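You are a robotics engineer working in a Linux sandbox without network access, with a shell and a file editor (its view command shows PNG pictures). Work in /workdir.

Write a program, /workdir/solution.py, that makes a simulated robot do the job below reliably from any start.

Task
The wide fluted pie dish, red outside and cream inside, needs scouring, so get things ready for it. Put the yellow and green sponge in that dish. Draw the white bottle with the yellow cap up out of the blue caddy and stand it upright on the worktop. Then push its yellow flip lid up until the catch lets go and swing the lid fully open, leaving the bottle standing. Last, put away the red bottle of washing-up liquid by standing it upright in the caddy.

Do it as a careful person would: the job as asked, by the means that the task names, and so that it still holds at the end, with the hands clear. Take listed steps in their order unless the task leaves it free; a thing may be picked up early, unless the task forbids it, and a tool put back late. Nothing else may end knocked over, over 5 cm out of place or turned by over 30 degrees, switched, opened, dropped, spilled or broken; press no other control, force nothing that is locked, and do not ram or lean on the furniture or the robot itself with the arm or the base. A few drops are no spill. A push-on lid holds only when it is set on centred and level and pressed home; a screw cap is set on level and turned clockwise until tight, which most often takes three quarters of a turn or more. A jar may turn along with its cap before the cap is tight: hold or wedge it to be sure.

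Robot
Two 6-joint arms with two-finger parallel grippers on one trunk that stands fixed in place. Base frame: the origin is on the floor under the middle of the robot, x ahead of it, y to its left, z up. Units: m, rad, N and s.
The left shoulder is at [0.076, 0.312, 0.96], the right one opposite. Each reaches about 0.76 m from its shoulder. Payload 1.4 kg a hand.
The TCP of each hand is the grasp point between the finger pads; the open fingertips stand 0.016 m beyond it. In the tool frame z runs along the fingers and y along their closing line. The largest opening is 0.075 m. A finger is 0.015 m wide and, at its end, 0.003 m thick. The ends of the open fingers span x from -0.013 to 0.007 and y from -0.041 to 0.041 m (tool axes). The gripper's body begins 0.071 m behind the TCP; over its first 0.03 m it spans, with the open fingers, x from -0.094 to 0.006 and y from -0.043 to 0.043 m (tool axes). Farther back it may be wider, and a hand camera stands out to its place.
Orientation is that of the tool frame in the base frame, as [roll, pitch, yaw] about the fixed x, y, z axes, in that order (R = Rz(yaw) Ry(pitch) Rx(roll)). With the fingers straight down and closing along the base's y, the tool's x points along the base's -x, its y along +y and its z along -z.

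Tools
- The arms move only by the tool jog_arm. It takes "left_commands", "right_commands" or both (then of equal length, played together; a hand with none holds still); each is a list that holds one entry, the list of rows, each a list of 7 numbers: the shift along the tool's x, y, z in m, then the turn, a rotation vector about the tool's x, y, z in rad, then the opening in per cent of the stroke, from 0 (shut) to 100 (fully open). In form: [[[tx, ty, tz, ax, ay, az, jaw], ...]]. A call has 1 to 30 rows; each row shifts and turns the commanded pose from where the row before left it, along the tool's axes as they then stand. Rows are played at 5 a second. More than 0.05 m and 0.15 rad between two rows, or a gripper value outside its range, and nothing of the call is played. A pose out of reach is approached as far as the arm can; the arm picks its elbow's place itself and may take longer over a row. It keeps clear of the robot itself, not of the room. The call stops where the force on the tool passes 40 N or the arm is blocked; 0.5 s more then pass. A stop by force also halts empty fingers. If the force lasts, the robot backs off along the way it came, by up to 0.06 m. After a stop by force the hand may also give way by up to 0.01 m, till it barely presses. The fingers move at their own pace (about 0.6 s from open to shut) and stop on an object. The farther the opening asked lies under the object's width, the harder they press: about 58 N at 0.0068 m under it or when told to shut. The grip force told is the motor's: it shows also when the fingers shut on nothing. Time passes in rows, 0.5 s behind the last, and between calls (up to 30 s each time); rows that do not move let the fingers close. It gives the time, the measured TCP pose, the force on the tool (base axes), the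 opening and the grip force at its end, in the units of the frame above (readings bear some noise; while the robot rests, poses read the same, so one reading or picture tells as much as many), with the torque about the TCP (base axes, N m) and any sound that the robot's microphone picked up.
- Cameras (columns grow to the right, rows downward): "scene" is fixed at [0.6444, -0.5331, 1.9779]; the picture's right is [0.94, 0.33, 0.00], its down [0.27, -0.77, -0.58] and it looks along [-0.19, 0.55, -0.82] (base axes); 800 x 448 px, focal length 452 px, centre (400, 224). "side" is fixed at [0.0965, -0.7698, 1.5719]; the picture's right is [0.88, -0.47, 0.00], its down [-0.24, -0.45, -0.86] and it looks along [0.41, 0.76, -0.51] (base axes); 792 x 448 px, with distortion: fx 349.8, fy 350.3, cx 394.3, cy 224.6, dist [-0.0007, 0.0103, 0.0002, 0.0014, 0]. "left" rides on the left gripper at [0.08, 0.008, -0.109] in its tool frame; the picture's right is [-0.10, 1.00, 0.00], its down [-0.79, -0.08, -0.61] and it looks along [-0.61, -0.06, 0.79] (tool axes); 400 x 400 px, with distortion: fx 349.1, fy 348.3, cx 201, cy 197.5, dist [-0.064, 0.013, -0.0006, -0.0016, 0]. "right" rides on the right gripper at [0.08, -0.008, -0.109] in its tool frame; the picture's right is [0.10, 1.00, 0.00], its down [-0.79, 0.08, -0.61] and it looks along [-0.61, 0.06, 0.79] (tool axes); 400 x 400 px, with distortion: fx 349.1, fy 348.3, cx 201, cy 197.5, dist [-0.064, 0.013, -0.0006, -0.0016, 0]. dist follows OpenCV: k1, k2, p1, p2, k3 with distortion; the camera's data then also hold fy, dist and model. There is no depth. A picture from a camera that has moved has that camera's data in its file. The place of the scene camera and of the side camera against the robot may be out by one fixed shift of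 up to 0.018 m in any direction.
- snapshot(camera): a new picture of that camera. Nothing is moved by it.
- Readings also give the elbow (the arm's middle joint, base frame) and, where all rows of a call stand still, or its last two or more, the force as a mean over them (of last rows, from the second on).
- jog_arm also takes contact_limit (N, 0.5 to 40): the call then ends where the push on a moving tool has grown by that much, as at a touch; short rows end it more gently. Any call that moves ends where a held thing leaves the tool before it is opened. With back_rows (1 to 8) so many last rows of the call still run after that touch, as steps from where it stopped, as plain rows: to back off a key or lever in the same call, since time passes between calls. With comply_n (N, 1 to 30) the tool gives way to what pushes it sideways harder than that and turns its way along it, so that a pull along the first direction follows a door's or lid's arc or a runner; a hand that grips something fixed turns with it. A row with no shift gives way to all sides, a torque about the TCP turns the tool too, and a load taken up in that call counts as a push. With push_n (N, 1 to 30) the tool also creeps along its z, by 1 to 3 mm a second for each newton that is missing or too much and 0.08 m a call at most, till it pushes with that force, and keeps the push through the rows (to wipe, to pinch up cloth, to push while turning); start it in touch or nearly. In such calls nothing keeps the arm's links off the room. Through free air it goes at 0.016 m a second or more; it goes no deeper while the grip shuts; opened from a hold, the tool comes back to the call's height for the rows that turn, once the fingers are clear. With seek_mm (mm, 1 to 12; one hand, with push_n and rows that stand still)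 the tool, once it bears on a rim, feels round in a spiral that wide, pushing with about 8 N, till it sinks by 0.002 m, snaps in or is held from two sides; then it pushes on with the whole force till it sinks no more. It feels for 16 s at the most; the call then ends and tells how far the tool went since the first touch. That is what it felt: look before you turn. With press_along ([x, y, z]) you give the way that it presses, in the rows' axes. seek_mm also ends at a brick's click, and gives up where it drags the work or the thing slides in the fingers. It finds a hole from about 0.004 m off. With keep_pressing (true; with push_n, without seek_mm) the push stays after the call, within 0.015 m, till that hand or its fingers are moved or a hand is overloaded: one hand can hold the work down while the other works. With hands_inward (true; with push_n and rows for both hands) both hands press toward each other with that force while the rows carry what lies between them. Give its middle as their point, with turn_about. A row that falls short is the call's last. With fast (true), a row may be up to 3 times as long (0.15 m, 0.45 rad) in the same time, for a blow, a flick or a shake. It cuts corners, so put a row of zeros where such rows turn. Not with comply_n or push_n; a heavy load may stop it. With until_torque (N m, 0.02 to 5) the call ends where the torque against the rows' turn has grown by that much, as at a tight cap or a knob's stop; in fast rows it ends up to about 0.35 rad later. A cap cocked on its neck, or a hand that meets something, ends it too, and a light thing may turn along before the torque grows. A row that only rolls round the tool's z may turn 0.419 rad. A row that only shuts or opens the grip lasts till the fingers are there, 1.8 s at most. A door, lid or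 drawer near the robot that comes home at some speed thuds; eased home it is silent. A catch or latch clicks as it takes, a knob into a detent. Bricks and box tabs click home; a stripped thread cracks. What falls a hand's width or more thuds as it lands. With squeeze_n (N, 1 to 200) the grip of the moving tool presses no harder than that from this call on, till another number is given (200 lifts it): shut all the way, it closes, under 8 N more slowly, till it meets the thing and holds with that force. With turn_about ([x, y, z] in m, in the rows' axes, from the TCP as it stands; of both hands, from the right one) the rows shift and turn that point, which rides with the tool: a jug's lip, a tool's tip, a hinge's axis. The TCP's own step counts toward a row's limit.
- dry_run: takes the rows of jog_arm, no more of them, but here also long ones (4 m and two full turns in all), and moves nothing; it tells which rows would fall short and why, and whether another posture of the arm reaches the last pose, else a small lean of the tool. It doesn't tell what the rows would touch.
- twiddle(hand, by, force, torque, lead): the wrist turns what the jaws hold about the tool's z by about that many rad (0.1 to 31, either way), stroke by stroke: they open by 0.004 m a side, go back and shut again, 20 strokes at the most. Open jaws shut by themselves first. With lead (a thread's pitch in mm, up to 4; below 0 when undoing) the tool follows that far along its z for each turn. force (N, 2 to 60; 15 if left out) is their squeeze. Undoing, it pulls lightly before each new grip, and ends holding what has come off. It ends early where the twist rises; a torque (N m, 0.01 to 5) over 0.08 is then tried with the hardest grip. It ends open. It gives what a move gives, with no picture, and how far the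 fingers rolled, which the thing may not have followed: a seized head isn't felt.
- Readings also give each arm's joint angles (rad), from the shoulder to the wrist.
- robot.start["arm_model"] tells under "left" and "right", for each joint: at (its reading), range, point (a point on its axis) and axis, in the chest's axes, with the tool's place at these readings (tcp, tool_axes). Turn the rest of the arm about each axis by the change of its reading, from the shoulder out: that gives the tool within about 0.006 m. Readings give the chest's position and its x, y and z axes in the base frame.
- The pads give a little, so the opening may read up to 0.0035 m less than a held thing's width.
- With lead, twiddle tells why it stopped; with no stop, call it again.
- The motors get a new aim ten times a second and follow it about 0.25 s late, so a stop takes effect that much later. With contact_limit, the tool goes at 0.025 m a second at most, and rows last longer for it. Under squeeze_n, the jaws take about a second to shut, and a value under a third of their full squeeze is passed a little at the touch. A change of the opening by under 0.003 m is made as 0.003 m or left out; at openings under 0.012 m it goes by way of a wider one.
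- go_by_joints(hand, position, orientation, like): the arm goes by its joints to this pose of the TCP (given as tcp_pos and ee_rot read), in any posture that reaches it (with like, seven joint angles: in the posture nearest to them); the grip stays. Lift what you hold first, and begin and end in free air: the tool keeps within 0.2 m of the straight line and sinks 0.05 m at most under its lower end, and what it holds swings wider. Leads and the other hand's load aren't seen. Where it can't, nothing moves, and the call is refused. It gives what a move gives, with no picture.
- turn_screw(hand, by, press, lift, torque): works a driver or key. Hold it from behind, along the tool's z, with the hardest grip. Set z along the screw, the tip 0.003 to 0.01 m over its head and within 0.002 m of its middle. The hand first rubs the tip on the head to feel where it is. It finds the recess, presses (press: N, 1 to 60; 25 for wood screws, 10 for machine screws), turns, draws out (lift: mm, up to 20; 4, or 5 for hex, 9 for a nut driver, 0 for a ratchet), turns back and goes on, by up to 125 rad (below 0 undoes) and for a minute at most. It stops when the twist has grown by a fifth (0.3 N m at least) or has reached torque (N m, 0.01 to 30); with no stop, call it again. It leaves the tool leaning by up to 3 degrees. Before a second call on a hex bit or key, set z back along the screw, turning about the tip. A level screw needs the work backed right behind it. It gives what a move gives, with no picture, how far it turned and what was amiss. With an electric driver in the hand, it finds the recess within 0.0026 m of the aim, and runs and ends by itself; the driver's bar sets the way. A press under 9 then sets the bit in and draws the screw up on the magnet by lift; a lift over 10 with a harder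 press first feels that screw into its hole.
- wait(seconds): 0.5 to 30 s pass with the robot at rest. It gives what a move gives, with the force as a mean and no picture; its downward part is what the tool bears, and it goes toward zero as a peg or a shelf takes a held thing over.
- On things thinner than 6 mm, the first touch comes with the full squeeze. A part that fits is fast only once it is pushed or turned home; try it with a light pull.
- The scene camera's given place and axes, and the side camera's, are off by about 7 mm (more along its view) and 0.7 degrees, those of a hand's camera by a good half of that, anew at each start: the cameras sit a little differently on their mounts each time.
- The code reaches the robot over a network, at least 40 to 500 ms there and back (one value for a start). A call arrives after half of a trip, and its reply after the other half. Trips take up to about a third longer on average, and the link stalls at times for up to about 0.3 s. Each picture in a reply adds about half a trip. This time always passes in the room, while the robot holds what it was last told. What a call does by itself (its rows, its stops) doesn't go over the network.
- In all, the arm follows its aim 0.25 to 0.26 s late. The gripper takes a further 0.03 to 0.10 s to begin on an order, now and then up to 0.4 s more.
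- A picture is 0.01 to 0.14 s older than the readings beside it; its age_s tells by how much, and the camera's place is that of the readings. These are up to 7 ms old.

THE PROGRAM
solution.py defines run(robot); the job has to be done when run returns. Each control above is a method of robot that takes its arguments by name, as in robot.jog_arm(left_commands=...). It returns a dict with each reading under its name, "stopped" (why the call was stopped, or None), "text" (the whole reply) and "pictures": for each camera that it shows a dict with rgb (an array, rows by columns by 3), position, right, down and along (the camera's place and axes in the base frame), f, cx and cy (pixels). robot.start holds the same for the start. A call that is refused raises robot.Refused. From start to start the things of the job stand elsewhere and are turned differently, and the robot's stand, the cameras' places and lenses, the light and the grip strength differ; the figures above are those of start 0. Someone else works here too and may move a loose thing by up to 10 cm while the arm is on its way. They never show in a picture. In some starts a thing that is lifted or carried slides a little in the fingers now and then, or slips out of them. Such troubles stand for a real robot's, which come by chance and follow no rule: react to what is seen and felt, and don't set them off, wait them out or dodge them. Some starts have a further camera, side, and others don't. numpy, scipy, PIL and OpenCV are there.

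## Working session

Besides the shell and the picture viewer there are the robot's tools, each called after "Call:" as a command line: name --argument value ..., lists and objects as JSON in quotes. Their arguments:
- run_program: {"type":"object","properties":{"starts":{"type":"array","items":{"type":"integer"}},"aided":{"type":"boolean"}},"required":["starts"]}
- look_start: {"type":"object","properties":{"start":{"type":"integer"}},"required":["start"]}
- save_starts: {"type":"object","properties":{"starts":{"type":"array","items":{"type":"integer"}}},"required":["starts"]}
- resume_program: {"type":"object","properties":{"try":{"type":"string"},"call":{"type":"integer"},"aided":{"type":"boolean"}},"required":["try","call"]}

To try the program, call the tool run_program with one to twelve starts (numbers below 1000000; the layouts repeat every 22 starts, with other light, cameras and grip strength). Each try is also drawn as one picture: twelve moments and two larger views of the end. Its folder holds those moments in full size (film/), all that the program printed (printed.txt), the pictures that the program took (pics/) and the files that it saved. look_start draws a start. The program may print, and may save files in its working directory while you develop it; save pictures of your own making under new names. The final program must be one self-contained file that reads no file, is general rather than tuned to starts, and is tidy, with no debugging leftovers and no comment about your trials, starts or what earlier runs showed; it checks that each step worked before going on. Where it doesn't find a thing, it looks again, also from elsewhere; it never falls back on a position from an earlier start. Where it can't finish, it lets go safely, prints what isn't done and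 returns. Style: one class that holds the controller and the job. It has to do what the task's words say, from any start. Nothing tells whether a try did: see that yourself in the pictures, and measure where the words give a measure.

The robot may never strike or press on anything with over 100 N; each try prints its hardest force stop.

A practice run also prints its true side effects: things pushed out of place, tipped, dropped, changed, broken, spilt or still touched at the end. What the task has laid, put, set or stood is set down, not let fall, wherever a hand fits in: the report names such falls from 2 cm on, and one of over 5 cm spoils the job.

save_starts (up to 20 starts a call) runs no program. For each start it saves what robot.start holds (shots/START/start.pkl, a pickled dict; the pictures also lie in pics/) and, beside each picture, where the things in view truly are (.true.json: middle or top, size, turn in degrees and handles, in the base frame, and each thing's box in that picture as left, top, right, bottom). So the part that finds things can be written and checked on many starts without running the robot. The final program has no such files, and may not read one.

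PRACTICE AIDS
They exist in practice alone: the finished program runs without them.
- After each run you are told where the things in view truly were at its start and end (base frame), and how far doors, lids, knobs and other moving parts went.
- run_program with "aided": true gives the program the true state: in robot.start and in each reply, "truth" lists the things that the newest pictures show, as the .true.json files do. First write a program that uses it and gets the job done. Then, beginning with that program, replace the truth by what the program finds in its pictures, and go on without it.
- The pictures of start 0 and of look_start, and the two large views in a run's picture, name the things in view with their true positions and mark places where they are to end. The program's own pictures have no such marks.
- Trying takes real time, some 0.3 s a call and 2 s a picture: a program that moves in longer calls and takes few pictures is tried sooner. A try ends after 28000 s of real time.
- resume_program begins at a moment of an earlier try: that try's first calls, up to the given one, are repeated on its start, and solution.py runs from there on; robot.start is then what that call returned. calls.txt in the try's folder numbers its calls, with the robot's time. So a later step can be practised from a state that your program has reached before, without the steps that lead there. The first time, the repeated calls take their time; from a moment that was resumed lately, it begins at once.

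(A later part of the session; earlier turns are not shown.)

View /workdir/runs/021_start14/film.png

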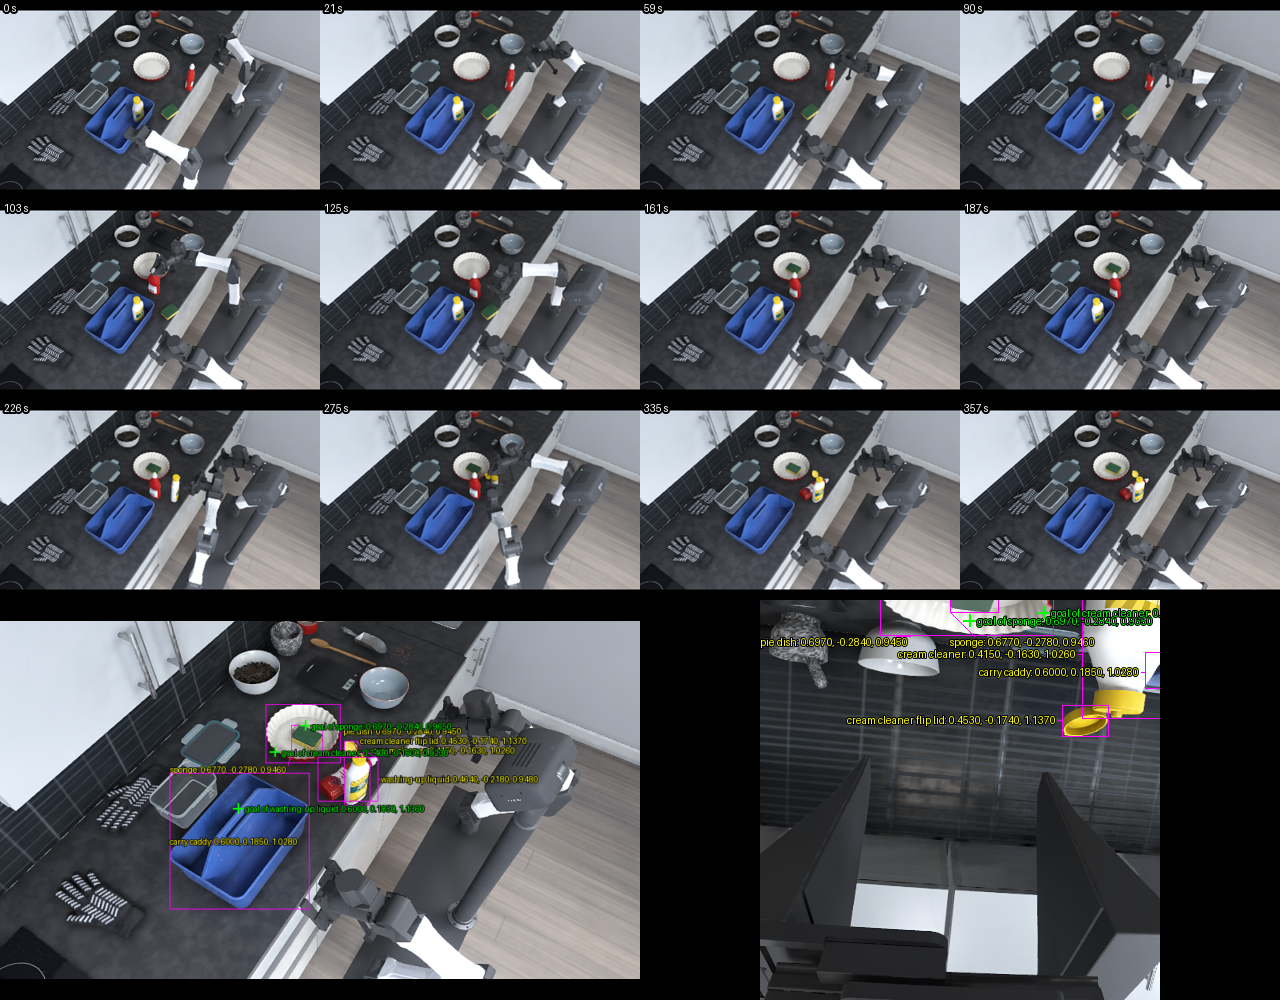

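```bash
cd /workdir && wc -l src/*.py && cat src/a_geom.py src/b_shapes.py src/c_vision.py
```

```text
  105 src/a_geom.py
  100 src/b_shapes.py
  229 src/c_vision.py
   96 src/d_arm.py
   53 src/e_room.py
   44 src/f_grips.py
  176 src/z1_motion.py
  147 src/z2_look.py
   93 src/z3_plan.py
  220 src/z4_steps.py
 1263 total
"""Gets things ready for scouring the pie dish.

The sponge goes into the dish, the white bottle comes out of the caddy and has its flip lid opened, and the red bottle
goes into the caddy. Things are found by fitting their silhouettes to the pictures: roughly with the fixed cameras,
then closely with the camera of the hand that is to take them. Units are m, rad and N.
"""
from types import SimpleNamespace

import cv2
import numpy as np
from scipy.spatial.transform import Rotation

UP = np.array([0.0, 0.0, 1.0])
DEG = np.pi / 180
TOP = 0.923             # height of the worktop
EDGE = 0.36             # x of the worktop's front edge


# ---------------------------------------------------------------- geometry

def unit(vector):
    return vector / np.linalg.norm(vector, axis=-1, keepdims=True)


def turn(vector):
    """Rotation matrix (or a stack of them) of a rotation vector."""
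    return Rotation.from_rotvec(vector).as_matrix()


def turn_between(a, b):
    """Rotation vector, in a's own axes, that leads from pose a to pose b."""
    return Rotation.from_matrix(a[:3, :3].T @ b[:3, :3]).as_rotvec()


def level(heading):
    """Horizontal unit vector with this heading."""
    return np.stack([np.cos(heading), np.sin(heading), np.zeros_like(heading)], -1)


def wrap(angle, period=2 * np.pi):
    return (angle + period / 2) % period - period / 2


def mesh(*axes):
    """Every combination of the given values, one to a row."""
    return np.stack(np.meshgrid(*axes, indexing='ij'), -1).reshape(-1, len(axes))


def frame(position, axes):
    """Pose (or stack of poses) as a 4 x 4 matrix."""
    position = np.asarray(position, float)
    pose = np.zeros(np.broadcast_shapes(position.shape[:-1], axes.shape[:-2]) + (4, 4))
    pose[..., :3, :3], pose[..., :3, 3], pose[..., 3, 3] = axes, position, 1
    return pose


def frame_of(state):
    """Pose of a thing from its state: [x, y, z of its foot, yaw, lean about x, lean about y]."""
    return frame(state[..., :3], turn(state[..., [4, 5, 3]] * [1, 1, 0]) @ turn(state[..., 3:4] * UP))


def state_of(pose):
    """State of a thing that stands upright at this pose."""
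    yaw = np.arctan2(pose[..., 1, :1], pose[..., 0, :1])
    return np.concatenate([pose[..., :3, 3], yaw, 0 * yaw, 0 * yaw], -1)


def carried(pose, points):
    """Points given in a pose's frame, in the base frame."""
    return points @ np.swapaxes(pose[..., :3, :3], -1, -2) + pose[..., None, :3, 3]


def placed(state, points):
    return carried(frame_of(state), points)


def shifted(pose, shift):
    return frame(pose[..., :3, 3] + shift, pose[..., :3, :3])


def distance(a, b):
    """How far two states or points lie apart on the worktop."""
    return np.linalg.norm((a - b)[..., :2], axis=-1)


def straight(start, end, count):
    """Evenly spaced poses on the way from one pose to another, without the first."""
    part = np.arange(1, count + 1)[:, None] / count
    return frame(start[:3, 3] + part * (end - start)[:3, 3], start[:3, :3] @ turn(part * turn_between(start, end)))


def minimise(cost, bounds, random, rounds=10, size=150):
    """Parameters within the bounds that make the cost least, by differential evolution."""
    low, high = np.array(bounds, float).T
    trials = np.vstack([(low + high) / 2, random.uniform(low, high, (5 * size, len(low)))])
    costs = cost(trials)
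    for done in range(rounds):
        keep = np.argsort(costs)[:20]
        base, plus, minus = trials[keep][random.integers(20, size=(3, size))]
        noise = random.normal(size=base.shape) * (high - low) * 0.06 * (1 - done / rounds)
        new = np.clip(base + (0.6 * (plus - minus) + noise) * (random.random(base.shape) < 0.7), low, high)
        trials, costs = np.vstack([trials[keep], new]), np.r_[costs[keep], cost(new)]
    return trials[costs.argmin()], costs.min()


# ---------------------------------------------------------------- the things

def ring(a, b, z, power=2.0, count=32):
    """Points of a level superellipse with half-axes a and b."""
    angle = np.linspace(0, 2 * np.pi, count, endpoint=False)
    circle = level(angle)
    return np.sign(circle) * abs(circle) ** (2 / power) * [a, b, 0] + z * UP


def rounded(a, b, radius, z):
    """Points of a level rectangle with half-sides a and b and rounded corners."""
    points = ring(radius, radius, z, count=24) @ turn(UP * np.pi / 24)
    return points + np.sign(points) * [a - radius, b - radius, 0]


def piece(colour_name, *rings):
    """A convex piece of one colour."""
    return colour_name, np.vstack(rings)


SPONGE = [piece('sponge', rounded(0.048, 0.0325, 0.004, 0.0), rounded(0.048, 0.0325, 0.004, 0.032))]
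DISH = [piece('pale', ring(0.124, 0.124, 0.045))]
CADDY = [piece('blue', rounded(0.165, 0.115, 0.025, 0.0), rounded(0.18, 0.13, 0.035, 0.115)),
         piece('blue', mesh([-0.065, 0.065], [-0.004, 0.004], [0.115, 0.21]))]
WHITE_BODY = [piece('pale', ring(0.018, 0.018, 0.184), ring(0.0172, 0.0172, 0.191)),
              piece('pale', ring(0.027, 0.019, 0.17, 2.2), ring(0.018, 0.018, 0.184)),
              piece('pale', ring(0.04, 0.023, 0.135, 2.4), ring(0.039, 0.023, 0.148, 2.4),
                    ring(0.0355, 0.0222, 0.157, 2.3), ring(0.027, 0.019, 0.17, 2.2)),
              piece('pale', ring(0.04, 0.023, 0.0, 2.4), ring(0.04, 0.023, 0.135, 2.4))]
RED_BOTTLE = [piece('red', ring(0.039, 0.025, 0.1, 2.4), ring(0.039, 0.025, 0.128, 2.4),
                    ring(0.0355, 0.0235, 0.14, 2.4), ring(0.0255, 0.019, 0.16, 2.2)),
              piece('red', ring(0.0255, 0.019, 0.16, 2.2), ring(0.016, 0.014, 0.18)),
              piece('red', ring(0.016, 0.014, 0.18), ring(0.012, 0.012, 0.196)),
              piece('pale', ring(0.015, 0.015, 0.196), ring(0.015, 0.015, 0.211)),
              piece('pale', ring(0.009, 0.009, 0.211), ring(0.009, 0.009, 0.223), ring(0.007, 0.007, 0.225)),
              piece('red', ring(0.034, 0.023, 0.07, 2.4), ring(0.039, 0.025, 0.1, 2.4)),
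              piece('red', ring(0.036, 0.022, 0.0, 2.4), ring(0.039, 0.025, 0.006, 2.4),
                    ring(0.039, 0.025, 0.04, 2.4), ring(0.034, 0.023, 0.07, 2.4))]

HINGE = np.array([0.0, 0.02, 0.207])        # the white bottle's y leads from the lid's tab to its hinge
LID_ANGLES = np.arange(0, 151, 10) * DEG


def on_lid(angle, points):
    """Where points of the shut flip lid come to lie when it is open by this angle."""
    return (points - HINGE) @ turn([-angle, 0, 0]).T + HINGE


def lid_arc(angle):
    """Point under the lid at which a fingertip swings it at this angle, and the pitch of the fingers there."""
    radius = np.interp(angle, [10 * DEG, 60 * DEG], [0.033, 0.027])
    return on_lid(angle, HINGE + [0, -radius, 0.003]), np.interp(angle, [10 * DEG, 120 * DEG], [10 * DEG, 25 * DEG])


def white_bottle(angle):
    """The white bottle with its lid open by this angle."""
    lid = np.vstack([ring(0.0195, 0.0195, 0.205), ring(0.0195, 0.0195, 0.2135), ring(0.018, 0.018, 0.2148)])
    return [piece('yellow', ring(0.0195, 0.0195, 0.191), ring(0.0195, 0.0195, 0.205)),
            piece('yellow', on_lid(angle, lid))] + WHITE_BODY


# shape, band, yaws: its silhouette, the width of the strip along it that is searched, and the yaws to try
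# blocks: what it takes up, as [half length, half width, corner radius, height, wall or 0 if solid]
# height, spot, width, squeeze: where it is gripped, with which spot of the tool, how wide it is there and how hard
# grips: bounds of the hand's pitch and tilt on it, and of how far off its middle it may be taken
# weight, middle, hull: its weight, the height at which that acts, and points on its outside
THINGS = {
    'white bottle': SimpleNamespace(
        shape=white_bottle(0), band=0.005, yaws=np.array([0]),
        blocks=[[0.04, 0.023, 0.018, 0.16, 0], [0.028, 0.022, 0.021, 0.215, 0]],
        height=0.203, spot=(-0.007, 0, -0.002), grips=[(-5 * DEG, 15 * DEG), (0, 0), (0, 0)], width=0.039, squeeze=200,
        weight=6.5, middle=0.095, hull=np.vstack([ring(0.04, 0.023, z, 2.4, 8) for z in (0, 0.07, 0.14)])),
    'red bottle': SimpleNamespace(
        shape=RED_BOTTLE, band=0.005, yaws=np.arange(0, 180, 30),
        blocks=[[0.039, 0.025, 0.02, 0.15, 0], [0.025, 0.019, 0.018, 0.175, 0], [0.015, 0.015, 0.015, 0.226, 0]],
        height=0.203, spot=(-0.007, 0, -0.002), grips=[(-8 * DEG, 15 * DEG), (0, 0), (0, 0)], width=0.03, squeeze=200,
        weight=5.0, middle=0.085, hull=np.vstack([ring(0.039, 0.025, z, 2.4, 8) for z in (0, 0.065, 0.13)])),
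    'caddy': SimpleNamespace(
        shape=CADDY, band=0.012, yaws=np.array([0, -15, 15]), height=0.115,
        blocks=[[0.176, 0.126, 0.03, 0.118, 0.01], [0.17, 0.005, 0.002, 0.14, 0], [0.125, 0.005, 0.002, 0.18, 0],
                [0.085, 0.005, 0.002, 0.212, 0]]),
    'dish': SimpleNamespace(
        shape=DISH, band=0.008, yaws=np.array([0]), height=0.045, blocks=[[0.118, 0.118, 0.118, 0.046, 0.018]]),
    'sponge': SimpleNamespace(
        shape=SPONGE, band=0.007, yaws=np.arange(0, 180, 20), blocks=[[0.048, 0.033, 0.004, 0.032, 0]],
        height=0.02, spot=(0, 0, 0), grips=[(35 * DEG, 110 * DEG), (-18 * DEG, 18 * DEG), (-0.025, 0.025)], width=0.042, squeeze=10,
        weight=0.0, middle=0.016, hull=mesh([-0.048, 0, 0.048], [-0.032, 0.032], [0.0]))}

# Where things are set down: the floor's height, how high a thing has to be lifted to get in or out, and the bounds of
# its place (x and y in the site's frame), of how far it may lean, and of how far short of that place it may hover.
SITES = {
    'worktop': SimpleNamespace(floor=0.0, lift=0.045, bounds=[(EDGE + 0.08, 0.6), (-0.5, 0.3), (0, 0), (0, 0)]),
    'dish': SimpleNamespace(floor=0.008, lift=0.07, bounds=[(-0.035, 0.035), (-0.035, 0.035), (0, 30 * DEG), (0, 0.07)]),
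    'caddy': SimpleNamespace(floor=0.004, lift=0.15, bounds=[(-0.12, 0.12), (-0.066, -0.06), (0, 10 * DEG), (0, 0)])}
HEADINGS = (-120 * DEG, 120 * DEG)

# Bounds of the left hand's height and pitch on the white bottle, and of the right hand's slant to the lid.
LID_CHOICES = [(0.11, 0.13), (0, 14 * DEG), (0, 22 * DEG)]


# ---------------------------------------------------------------- pictures

def make_view(picture):
    """A picture with its camera; axes holds the camera's right, down and along as rows, and glint is the width in
    pixels up to which a gap in a colour is taken for a highlight."""
    rgb = cv2.GaussianBlur(np.asarray(picture['rgb'], np.float32), (0, 0), 0.7)
    pixels = rgb[::4, ::4].reshape(-1, 3) + 1
    grey = pixels[(pixels.min(1) > 0.65 * pixels.max(1)) & (pixels.max(1) < 245)]
    rgb /= np.median(np.vstack([grey / grey.mean(1, keepdims=True), np.ones((100, 3))]), 0)
    return SimpleNamespace(
        rgb=rgb, clear=np.ones(rgb.shape[:2], np.float32), colours={}, glint=1,
        position=np.array(picture['position'], float),
        axes=Rotation.from_matrix([picture['right'], picture['down'], picture['along']]).as_matrix(),
        focal=np.array([picture['f'], picture.get('fy', picture['f'])]), centre=np.array([picture['cx'], picture['cy']]),
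        dist=np.array(picture.get('dist', np.zeros(5)), float))


def project(view, points):
    local = (points - view.position) @ view.axes.T
    xy = np.clip(local[..., :2] / np.maximum(local[..., 2:], 0.005), -2.5, 2.5)
    x, y = xy[..., 0], xy[..., 1]
    r2 = x * x + y * y
    k1, k2, p1, p2, k3 = view.dist
    gain = 1 + r2 * (k1 + r2 * (k2 + r2 * k3))
    bent = np.stack([x * gain + 2 * p1 * x * y + p2 * (r2 + 2 * x * x),
                     y * gain + 2 * p2 * x * y + p1 * (r2 + 2 * y * y)], -1)
    return bent * view.focal + view.centre


def hide(view, points):
    """Mark the part of the picture behind a convex body as telling nothing."""
    cv2.fillConvexPoly(view.clear, cv2.convexHull(np.round(project(view, points)).astype(np.int32)), 0)


def sample(image, pixels):
    """Image values at fractional pixels; zero outside the picture."""
    flat = pixels.reshape(-1, 2).astype(np.float32)
    count = len(flat)
    flat = np.pad(flat, ((0, 1024 - count % 1024), (0, 0)))
    values = cv2.remap(image, flat.reshape(-1, 1024, 2), None, cv2.INTER_LINEAR, borderValue=0)
    return values.ravel()[:count].reshape(pixels.shape[:-1])


def colour(view, name):
    """How strongly each pixel shows the colour, and whether it counts as that colour."""
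    if name not in view.colours:
        r, g, b = np.moveaxis(view.rgb, 2, 0)
        if name == 'sponge':
            (yellow, is_yellow), (green, is_green) = colour(view, 'yellow'), colour(view, 'green')
            strength, member = np.maximum(yellow, 2 * green), is_yellow + is_green > 0
        elif name == 'blue':
            strength = b - r
            member = (strength > 0.33 * b + 6) & (b - g > 0.17 * b + 2)
        elif name == 'red':
            strength = r - np.maximum(g, b)
            member = strength > 0.45 * r + 8
        elif name == 'yellow':
            strength = np.minimum(r, g) - b
            member = (strength > 0.26 * r + 8) & (g > 0.66 * r)
        elif name == 'green':
            strength = g - (r + b) / 2
            member = (g - r > 0.1 * g + 3) & (g - b > 0.12 * g + 3)
        elif name == 'pale':
            strength = view.rgb.min(2)
            member = (strength > 100) & (strength > 0.6 * view.rgb.max(2))
        else:
            strength = -60 * np.log(g + 10)
            member = g < 0.8 * cv2.dilate(g, np.ones((15, 15), np.uint8))
        images = strength, member.astype(np.float32)
        if name in ('yellow', 'red', 'blue'):
            kernel = cv2.getStructuringElement(cv2.MORPH_ELLIPSE, (view.glint, view.glint))
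            images = [cv2.morphologyEx(image, cv2.MORPH_CLOSE, kernel) for image in images]
        view.colours[name] = images
    return view.colours[name]


def outline(view, shape, state, count=90):
    """Points on a shape's silhouette (in its own frame), their outward normals in the picture and their colours."""
    pose = frame_of(state)
    pixels = [project(view, carried(pose, points)) for _, points in shape]
    hulls = [cv2.convexHull(p.astype(np.float32), returnPoints=False)[:, 0] for p in pixels]
    sides = [np.roll(p[hull], -1, 0) - p[hull] for p, hull in zip(pixels, hulls)]
    lengths = [np.linalg.norm(side, axis=1) + 1e-9 for side in sides]
    normals = [np.c_[side[:, 1], -side[:, 0]] / length[:, None] for side, length in zip(sides, lengths)]
    spacing = np.clip(np.linalg.norm([length.sum() for length in lengths]) / count, 1.5, 400 / count)
    found = []
    for i, (name, points) in enumerate(shape):
        ends = np.cumsum(lengths[i])
        along = np.arange(0, ends[-1], spacing)
        side = np.searchsorted(ends, along, 'right')
        part = (1 - (ends[side] - along) / lengths[i][side])[:, None]
        spots = points[hulls[i][side]] * (1 - part) + points[np.roll(hulls[i], -1)[side]] * part
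        border = project(view, carried(pose, spots))
        keep = np.ones(len(spots), bool)
        for j, (other, _) in enumerate(shape):
            if j != i:
                beyond = border + (1 + view.glint / 2 if other == name else 1.5) * normals[i][side]
                gap = ((beyond[:, None] - pixels[j][hulls[j]]) * normals[j]).sum(2).max(1)
                keep &= gap > (0 if other == name or j > i else -3)
        found.append((spots[keep], normals[i][side][keep], np.full(keep.sum(), name, object)))
    return [np.concatenate(column) for column in zip(*found)]


def shares(names, pale):
    """How much each point of an outline counts: each colour alike, but pale less, as walls and shade mimic its edges."""
    weights = np.array([(pale if name == 'pale' else 1) / max((names == name).sum(), 10) for name in names])
    return weights / weights.sum()


def search(view, shape, states, shifts, band):
    """Among the states, each moved by each shift, the one that best has the shape's colours just inside its
    silhouette and not just outside. Gives its score and that state."""
    blur = 0.5 * band * view.focal[0] / np.linalg.norm(placed(states[len(states) // 2], shape[0][1]).mean(0) - view.position)
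    images = {name: cv2.GaussianBlur(colour(view, name)[1] * view.clear, (0, 0), np.clip(blur, 0.5, 10))
              for name, _ in shape}
    best = 0.0, states[0]
    for state in states:
        spots, normals, names = outline(view, shape, state, 44)
        points, outward = placed(state, spots), band * normals @ view.axes[:2]
        score = np.zeros(len(shifts))
        for name in set(names):
            mine = names == name
            inside = sample(images[name], project(view, (points - outward)[mine] + shifts[:, None]))
            outside = sample(images[name], project(view, (points + outward)[mine] + shifts[:, None]))
            score += (inside - outside) @ shares(names, 0.25)[mine]
        if score.max() > best[0]:
            best = score.max(), state + np.r_[shifts[score.argmax()], 0, 0, 0]
    return best


def edges(view, name, pixels, normals, reach):
    """How far along each normal the colour ends; NaN where it does not within reach."""
    strength, member = colour(view, name)
    steps = np.arange(-reach - 3, reach + 3.1, 0.5)
    line = pixels[:, None] + steps[:, None] * normals[:, None]
    values, within, clear = sample(strength, line), sample(member, line), sample(view.clear, line)
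    fall = np.maximum(values[:, 4:-8] - values[:, 8:-4], 0)
    wanted = (within[:, :-12] + within[:, 2:-10] > 0.8) & (within[:, 12:] < 0.6)
    if name == 'pale':
        values = np.array([sample(channel, line) for channel in cv2.split(view.rgb)])
        fall = np.linalg.norm(values[..., 4:-8] - values[..., 8:-4], axis=0)
        wanted = (fall > 8) & (fall >= np.roll(fall, 1, 1)) & (fall >= np.roll(fall, -1, 1))
    steps = steps[6:-6]
    merit = fall * wanted * (clear[:, 12:] > 0.9) * np.exp(-0.5 * (steps / reach) ** 2)
    weight = fall ** 2 * (abs(steps - steps[merit.argmax(1)][:, None]) < 1.6) + 1e-9
    return np.where(merit.max(1) > 2, (weight * steps).sum(1) / weight.sum(1), np.nan)


def fit(view, shape, state, prior, spread, reaches=(10, 7, 5, 3, 3, 3)):
    """Pull the shape's silhouette onto its colours' edges. Gives the state, and which share of its first colour's
    edges was found."""
    spread, support = np.maximum(spread, 1e-6), 0.0
    for reach in reaches:
        spots, normals, names = outline(view, shape, state)
        pixels, *moved = project(view, placed(state + 1e-5 * np.eye(7, 6, -1), spots))
        misses = np.full(len(spots), np.nan)
        for name in set(names):
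            mine = names == name
            misses[mine] = edges(view, name, pixels[mine], normals[mine], reach)
        seen = sample(view.clear, pixels) > 0.9
        good = seen & np.isfinite(misses)
        rows, misses = ((np.array(moved) - pixels) * normals).sum(2).T[good] / 1e-5, misses[good]
        main = names == shape[0][0]
        support = (abs(misses[main[good]]) < 2).sum() / max((seen & main).sum(), min(0.4 * main.sum(), 20), 1)
        share, change = 0.25 * good.sum() * shares(names[good], 0.8), np.zeros(6)
        for scale in (0.7 * reach, 0.45 * reach, 0.3 * reach):
            weight = share / (1 + ((misses - rows @ change) / scale) ** 2) ** 2
            change = np.linalg.solve(rows.T @ (rows * weight[:, None]) + np.diag(spread ** -2),
                                     rows.T @ (weight * misses) + (prior - state) / spread ** 2)
        state = state + change
    return state, support


def contrast(view, shape, state):
    """How well the picture's edges, of whatever colour, run along the shape's silhouette."""
    spots, normals, _ = outline(view, shape, state)
    pixels = project(view, placed(state, spots))
    steps = [sample(channel, pixels + 2 * normals) - sample(channel, pixels - 2 * normals) for channel in cv2.split(view.rgb)]
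    return np.average(np.sqrt(np.linalg.norm(steps, axis=0)), weights=sample(view.clear, pixels) + 1e-6)


def find(view, thing, shape, known=None, heights=(0.0,)):
    """State of a thing that stands near a known state, or anywhere on the worktop; None if the picture doesn't show it."""
    if known is None:
        steps = np.arange(-0.08, 0.08, 0.008)
        states = mesh(np.arange(EDGE + 0.06, 0.9, 0.16), np.arange(-0.64, 0.6, 0.16), [TOP], (thing.yaws - 90) * DEG, [0], [0])
    else:
        steps = np.arange(-0.12, 0.121, 0.006)
        states = known + np.outer(thing.yaws * DEG, np.eye(6)[3])
    score, state = search(view, shape, states, mesh(steps, steps, heights), thing.band)
    spread = [0.02, 0.02, np.ptp(heights) / 4, 0.3 if len(thing.yaws) > 1 else 0, 0, 0]
    state, support = fit(view, shape, state, state, spread, (4, 3, 3))
    return state if score > 0.25 and support > 0.35 else None


def raised(shape, height):
    """The shape with its origin moved up to this height."""
    return [(name, points - height * UP) for name, points in shape]


def locate(view, shapes, height, guess, yaws, reach):
    """State of a thing that a hand's camera sees from close by, within reach of a guess, and in any of these shapes;
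    and how well it fits.

    The hand's readings are some degrees off, so the thing seems to lean: here, about its point at the given height."""
    shapes = [raised(shape, height) for shape in shapes]
    guess = guess + np.r_[height * UP, 0, 0, 0]
    ray = unit(guess[:3] - view.position)
    view.glint = 1 + 2 * round(0.005 * view.focal[0] / np.linalg.norm(guess[:3] - view.position))
    across = unit(np.cross(ray, view.axes[0]))
    steps = np.arange(-reach, reach + 1e-6, 0.004)
    shifts = mesh(steps, steps, np.linspace(-reach, reach, 5)) @ np.array([across, np.cross(ray, across), ray])
    states = guess + np.outer(yaws * DEG, np.eye(6)[3])
    _, state, shape = max(((*search(view, shape, states, shifts, 0.005), shape) for shape in shapes), key=lambda found: found[0])
    prior, spread = np.r_[guess[:3], state[3:]], [reach / 2] * 3 + [0.3 if len(yaws) > 1 else 0.1, 0.06, 0.06]
    state, _ = fit(view, shape, state, prior, spread)
    leans = np.outer(np.arange(-9, 9.1, 0.5) * DEG, np.r_[0, 0, 0, 0, unit(ray[:2])])
    state = max(np.r_[state[:4], 0, 0] + leans, key=lambda state: contrast(view, shape, state))
    state, support = fit(view, shape, state, prior, spread, (4, 3, 3))
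    return np.r_[state[:3] - height * UP, guess[3] + wrap(state[3] - guess[3], np.pi), state[4:]], support


def lid_angle(view, state):
    """How far the flip lid is open on the white bottle, for the state that locate has given."""
    height, steps = THINGS['white bottle'].height, np.arange(-0.006, 0.0061, 0.002)
    states, shifts = state[None] + np.r_[height * UP, 0, 0, 0], mesh(steps, steps, steps)
    return max(LID_ANGLES, key=lambda angle: search(view, raised(white_bottle(angle)[:2], height), states, shifts, 0.002)[0])
```

```bash
cd /workdir && cat src/d_arm.py src/e_room.py src/f_grips.py
```

```text
# ---------------------------------------------------------------- the arms

BASE = {'left': np.array([0.06, 0.3, 0.96]), 'right': np.array([0.06, -0.3, 0.96])}
OTHER = {'left': 'right', 'right': 'left'}
SHOULDER, UPPER, FORE, WRIST = 0.02, 0.264, np.hypot(0.245, 0.06), 0.074
CRANK = np.arctan2(0.06, 0.245)
WRIST_TO_TCP = np.array([0.044, 0.0, 0.166])
LOWEST = np.array([-2.0, -1.536, CRANK + 0.1, -1.536, -1.536, -2.06])
HIGHEST = np.array([2.0, 2.06, 3.05, 1.536, 1.536, 2.06])
STIFFNESS = np.array([80.0, 80.0, 80.0, 10.0, 10.0, 10.0])        # N m / rad
FRICTION = np.array([0.008, 0.014, 0.012, 0.007, 0.008, 0.006])   # rad that a moving joint trails its aim
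STROKE = 0.075

# Corners of one open finger's tip, of that whole finger and of the palm, in the tool frame.
FINGERTIP = np.array([[0.0058, 0.0463, -0.014], [0.0055, 0.0428, 0.002], [0.005, 0.0402, 0.016],
                      [0.0042, 0.0378, 0.016], [-0.0065, 0.0376, 0.016], [-0.02, 0.0376, 0.001]])
FINGER = np.vstack([FINGERTIP, [[0.007, 0.066, -0.056], [0.007, 0.0376, -0.056], [-0.065, 0.0376, -0.04],
                                [-0.065, 0.06, -0.056]]])
PALM = mesh([-0.1, 0.007], [-0.07, 0.07], [-0.056, -0.06])
NAIL = (-0.0015, 0.0, 0.016)        # the end of the shut fingers
MIRROR = np.array([1, -1, 1])


def pointing(heading, pitch, roll=0.0):
    """Tool axes with the fingers along a heading and pitched down; at zero roll they close level, camera below."""
    heading, pitch, roll = np.broadcast_arrays(heading, pitch, roll)
    angles = np.stack([heading, pitch + np.pi / 2, roll], -1)
    return Rotation.from_euler('ZYZ', angles.reshape(-1, 3)).as_matrix().reshape(heading.shape + (3, 3))


def reaching(point, axes, spot):
    """The pose with these axes that puts a spot of the tool on a point."""
    return frame(point - axes @ np.asarray(spot, float), axes)


def backed(pose, way):
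    """The pose drawn back along the fingers."""
    return shifted(pose, -way * pose[..., :3, 2])


def resting(hand, heading=0.0, pitch=30 * DEG):
    """A pose in front of the worktop, facing it."""
    return frame(BASE[hand] + 0.22 * level(heading) + 0.22 * UP, pointing(heading, pitch))


def forward(hand, joints):
    """The tool's pose, and a point on each joint's axis with its direction."""
    swing, lift, elbow, bend, side, roll = np.moveaxis(joints[..., None], -2, 0)
    out = level(swing[..., 0])
    across = np.cross(UP, out)
    shoulder = BASE[hand] + SHOULDER * out
    middle = shoulder + UPPER * (np.sin(lift) * out + np.cos(lift) * UP)
    slope = lift + elbow - CRANK
    cuff = middle + FORE * (np.sin(slope) * out + np.cos(slope) * UP)
    ahead = np.sin(lift + elbow + bend) * out + np.cos(lift + elbow + bend) * UP
    wrist = cuff + WRIST * ahead
    under = np.cross(across, ahead)
    z = np.cos(side) * ahead + np.sin(side) * across
    x = np.cos(roll) * under + np.sin(roll) * np.cross(z, under)
    axes = np.stack([x, np.cross(z, x), z], -1)
    return (frame(wrist + axes @ WRIST_TO_TCP, axes),
            np.stack([BASE[hand] + 0 * out, shoulder, middle, cuff, wrist, wrist], -2),
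            np.stack([UP + 0 * out, across, across, across, -under, z], -2))


def inverse(hand, pose):
    """Joint angles for a pose. Out of reach, the elbow comes out beyond its range, the more the farther."""
    x, z = pose[..., :3, 0], pose[..., :3, 2]
    wrist = pose[..., :3, 3] - pose[..., :3, :3] @ WRIST_TO_TCP - BASE[hand]
    swing = np.arctan2(wrist[..., 1], wrist[..., 0])
    out = level(swing)
    side = np.arcsin(np.clip((z * np.cross(UP, out)).sum(-1), -1, 1))
    pitch = np.arctan2(-z[..., 2], (z * out).sum(-1))
    under = -np.sin(pitch)[..., None] * out - np.cos(pitch)[..., None] * UP
    roll = np.arctan2((x * np.cross(z, under)).sum(-1), (x * under).sum(-1))
    far = (wrist * out).sum(-1) - SHOULDER - WRIST * np.cos(pitch)
    high = wrist[..., 2] + WRIST * np.sin(pitch)
    span = np.hypot(far, high)
    lift = np.arctan2(far, high) - np.arccos(np.clip((span ** 2 + UPPER ** 2 - FORE ** 2) / (2 * span * UPPER), -1, 1))
    elbow = CRANK + np.arccos(np.clip((span ** 2 - UPPER ** 2 - FORE ** 2) / (2 * UPPER * FORE), -1, 1))
    bend = pitch + np.pi / 2 - lift - elbow
    return np.stack([swing, lift, elbow - 5 * np.maximum(span - UPPER - FORE, 0), bend, side, roll], -1)


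def slack(joints):
    """How far the joints are from the nearest end of their ranges."""
    return np.minimum(joints - LOWEST, HIGHEST - joints).min(-1)


def yielding(hand, joints, force, spot=(0.0, 0.0, 0.0)):
    """How far each soft joint gives under a force that acts at a spot of the tool."""
    pose, points, axes = forward(hand, joints)
    lever = carried(pose, np.array([spot], float)) - points
    return (axes * np.cross(lever, np.asarray(force, float)[..., None, :])).sum(-1) / STIFFNESS


# ---------------------------------------------------------------- room to move

# Balls [x, y, z, radius] in the tool frame; a finger's are given for shut jaws.
FINGER_BALLS = np.array([[-0.001, 0.001, 0.010, 0.006], [-0.007, 0.002, -0.004, 0.011], [-0.005, 0.005, -0.024, 0.012],
                         [-0.03, 0.005, -0.024, 0.012], [-0.008, 0.013, -0.045, 0.015], [-0.05, 0.013, -0.045, 0.015]])
HAND_BALLS = np.vstack([mesh([-0.012, -0.05, -0.085], [-0.027, 0, 0.027], [-0.078], [0.02]),
                        mesh([-0.044], [0], [-0.11, -0.14, -0.17], [0.036]),
                        mesh([0, 0.025, 0.05], [0], [-0.123], [0.012]), [[0.081, 0, -0.118, 0.022]]])

# A block is a state with [half length, half width, corner radius, height over the worktop, wall or 0 if solid].
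FURNITURE = [(np.array([EDGE + 1, 0, 0, 0]), [1, 2, 0.001, 0, 0]), (np.zeros(4), [0.05, 0.05, 0.05, 1, 0])]


def arm_balls(hand, joints, opening):
    """Centres and radii of balls that cover the fingers, then the hand and the forearm."""
    pose, points, _ = forward(hand, joints)
    finger = FINGER_BALLS + [0, opening / 2, 0, 0]
    balls = np.vstack([finger, finger * [*MIRROR, 1], HAND_BALLS])
    part = np.linspace(0, 1, 6)[:, None]
    forearm = points[..., 2:3, :] * (1 - part) + points[..., 3:4, :] * part
    return np.concatenate([carried(pose, balls[:, :3]), forearm], -2), np.r_[balls[:, 3], np.full(len(part), 0.045)]


def room(centres, radii, blocks):
    """Least distance from the balls to the blocks; below zero inside one."""
    xs, ys, zs = np.ascontiguousarray(np.moveaxis(centres - TOP * UP, -1, 0), np.float32)
    least = np.ones(xs.shape, np.float32)
    for state, (length, width, corner, height, wall) in blocks:
        x, y, yaw = (state[..., i, None].astype(np.float32) for i in (0, 1, 3))
        u = abs((xs - x) * np.cos(yaw) + (ys - y) * np.sin(yaw)) - (length - corner)
        v = abs((ys - y) * np.cos(yaw) - (xs - x) * np.sin(yaw)) - (width - corner)
        beside = corner_distance(u, v) - corner
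        least = np.minimum(least, corner_distance(abs(beside) - wall / 2 if wall else beside, zs - height))
    return (least - radii).min(-1)


def corner_distance(u, v):
    """Signed distance from the quadrant in which u and v are both negative."""
    return np.sqrt(np.maximum(u, 0) ** 2 + np.maximum(v, 0) ** 2) + np.minimum(np.maximum(u, v), 0)


def apart(first, second):
    """Least distance between two sets of balls."""
    (a, a_radii), (b, b_radii) = [(centres.astype(np.float32), radii.astype(np.float32)) for centres, radii in (first, second)]
    squares = (a * a).sum(-1)[..., :, None] + (b * b).sum(-1)[..., None, :] - 2 * a @ np.swapaxes(b, -1, -2)
    return (np.sqrt(np.maximum(squares, 0)) - a_radii[:, None] - b_radii).min((-1, -2))


def crowding(margin):
    """Cost of a margin: 1 for none, falling off quickly with room to spare."""
    return np.exp(-np.maximum(margin, 0) / 0.012) + np.maximum(-margin, 0) / 0.003


# ---------------------------------------------------------------- grips; all of these take stacks of choices as well

def grip_on(name, state, choice):
    """The tool's pose on a thing, for a choice of [heading, pitch, tilt, way off its middle]."""
    (heading, pitch, tilt, off), thing = choice.T, THINGS[name]
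    if name == 'sponge':
        heading = heading - wrap(heading - state[..., 3], np.pi)
    point = state[..., :3] + (thing.height + 0.02 * abs(tilt))[..., None] * UP - off[..., None] * level(heading)
    return reaching(point, turn(tilt[..., None] * level(heading)) @ pointing(heading, pitch), thing.spot)


def held_as(name, state, choice):
    """The tool's pose in the frame of the thing it holds; the pads take out the tilt as they shut."""
    return np.linalg.inv(frame_of(state)) @ grip_on(name, state, choice * [1, 1, 0, 1])


def landing(name, site, origin, grip, choice):
    """A held thing's poses over a site and on it, for a choice of [x, y, lean, way short, the hand's heading]."""
    x, y, lean, short, heading = choice.T
    yaw = origin[..., 3]
    foot = origin[..., :3] + x[..., None] * level(yaw) + y[..., None] * level(yaw + np.pi / 2) + SITES[site].floor * UP
    upright = turn((heading - np.arctan2(-grip[..., 0, 1], grip[..., 1, 1]))[..., None] * UP)
    leaning = frame(foot + 0.045 * np.sin(lean)[..., None] * UP, turn(lean[..., None] * level(heading - np.pi / 2)) @ upright)
    hover = shifted(leaning, SITES[site].lift * UP - short[..., None] * level(heading))
    return hover, leaning if name == 'sponge' else frame(foot, upright)


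def holding(state, choice):
    """The left hand's pose on the white bottle's body, for a choice within LID_CHOICES."""
    height, pitch, _ = choice.T
    return frame_of(state) @ reaching(height[..., None] * UP, pointing(0.0, pitch), (0, 0, 0.008))


def lid_dislike(choice):
    """A steep left hand, or a right one with little slant, lets the left hand hide the cap from the right camera."""
    _, pitch, slant = choice.T
    return (pitch / (15 * DEG)) ** 2 + (slant / (14 * DEG) - 1) ** 2


def touching(state, choice, point, pitch=0.0):
    """The right hand's pose, flat on its side, with the end of its shut fingers at a point of the white bottle."""
    return frame_of(state) @ reaching(np.array(point), pointing(np.pi / 2 + choice.T[2], pitch, np.pi / 2), NAIL)
```

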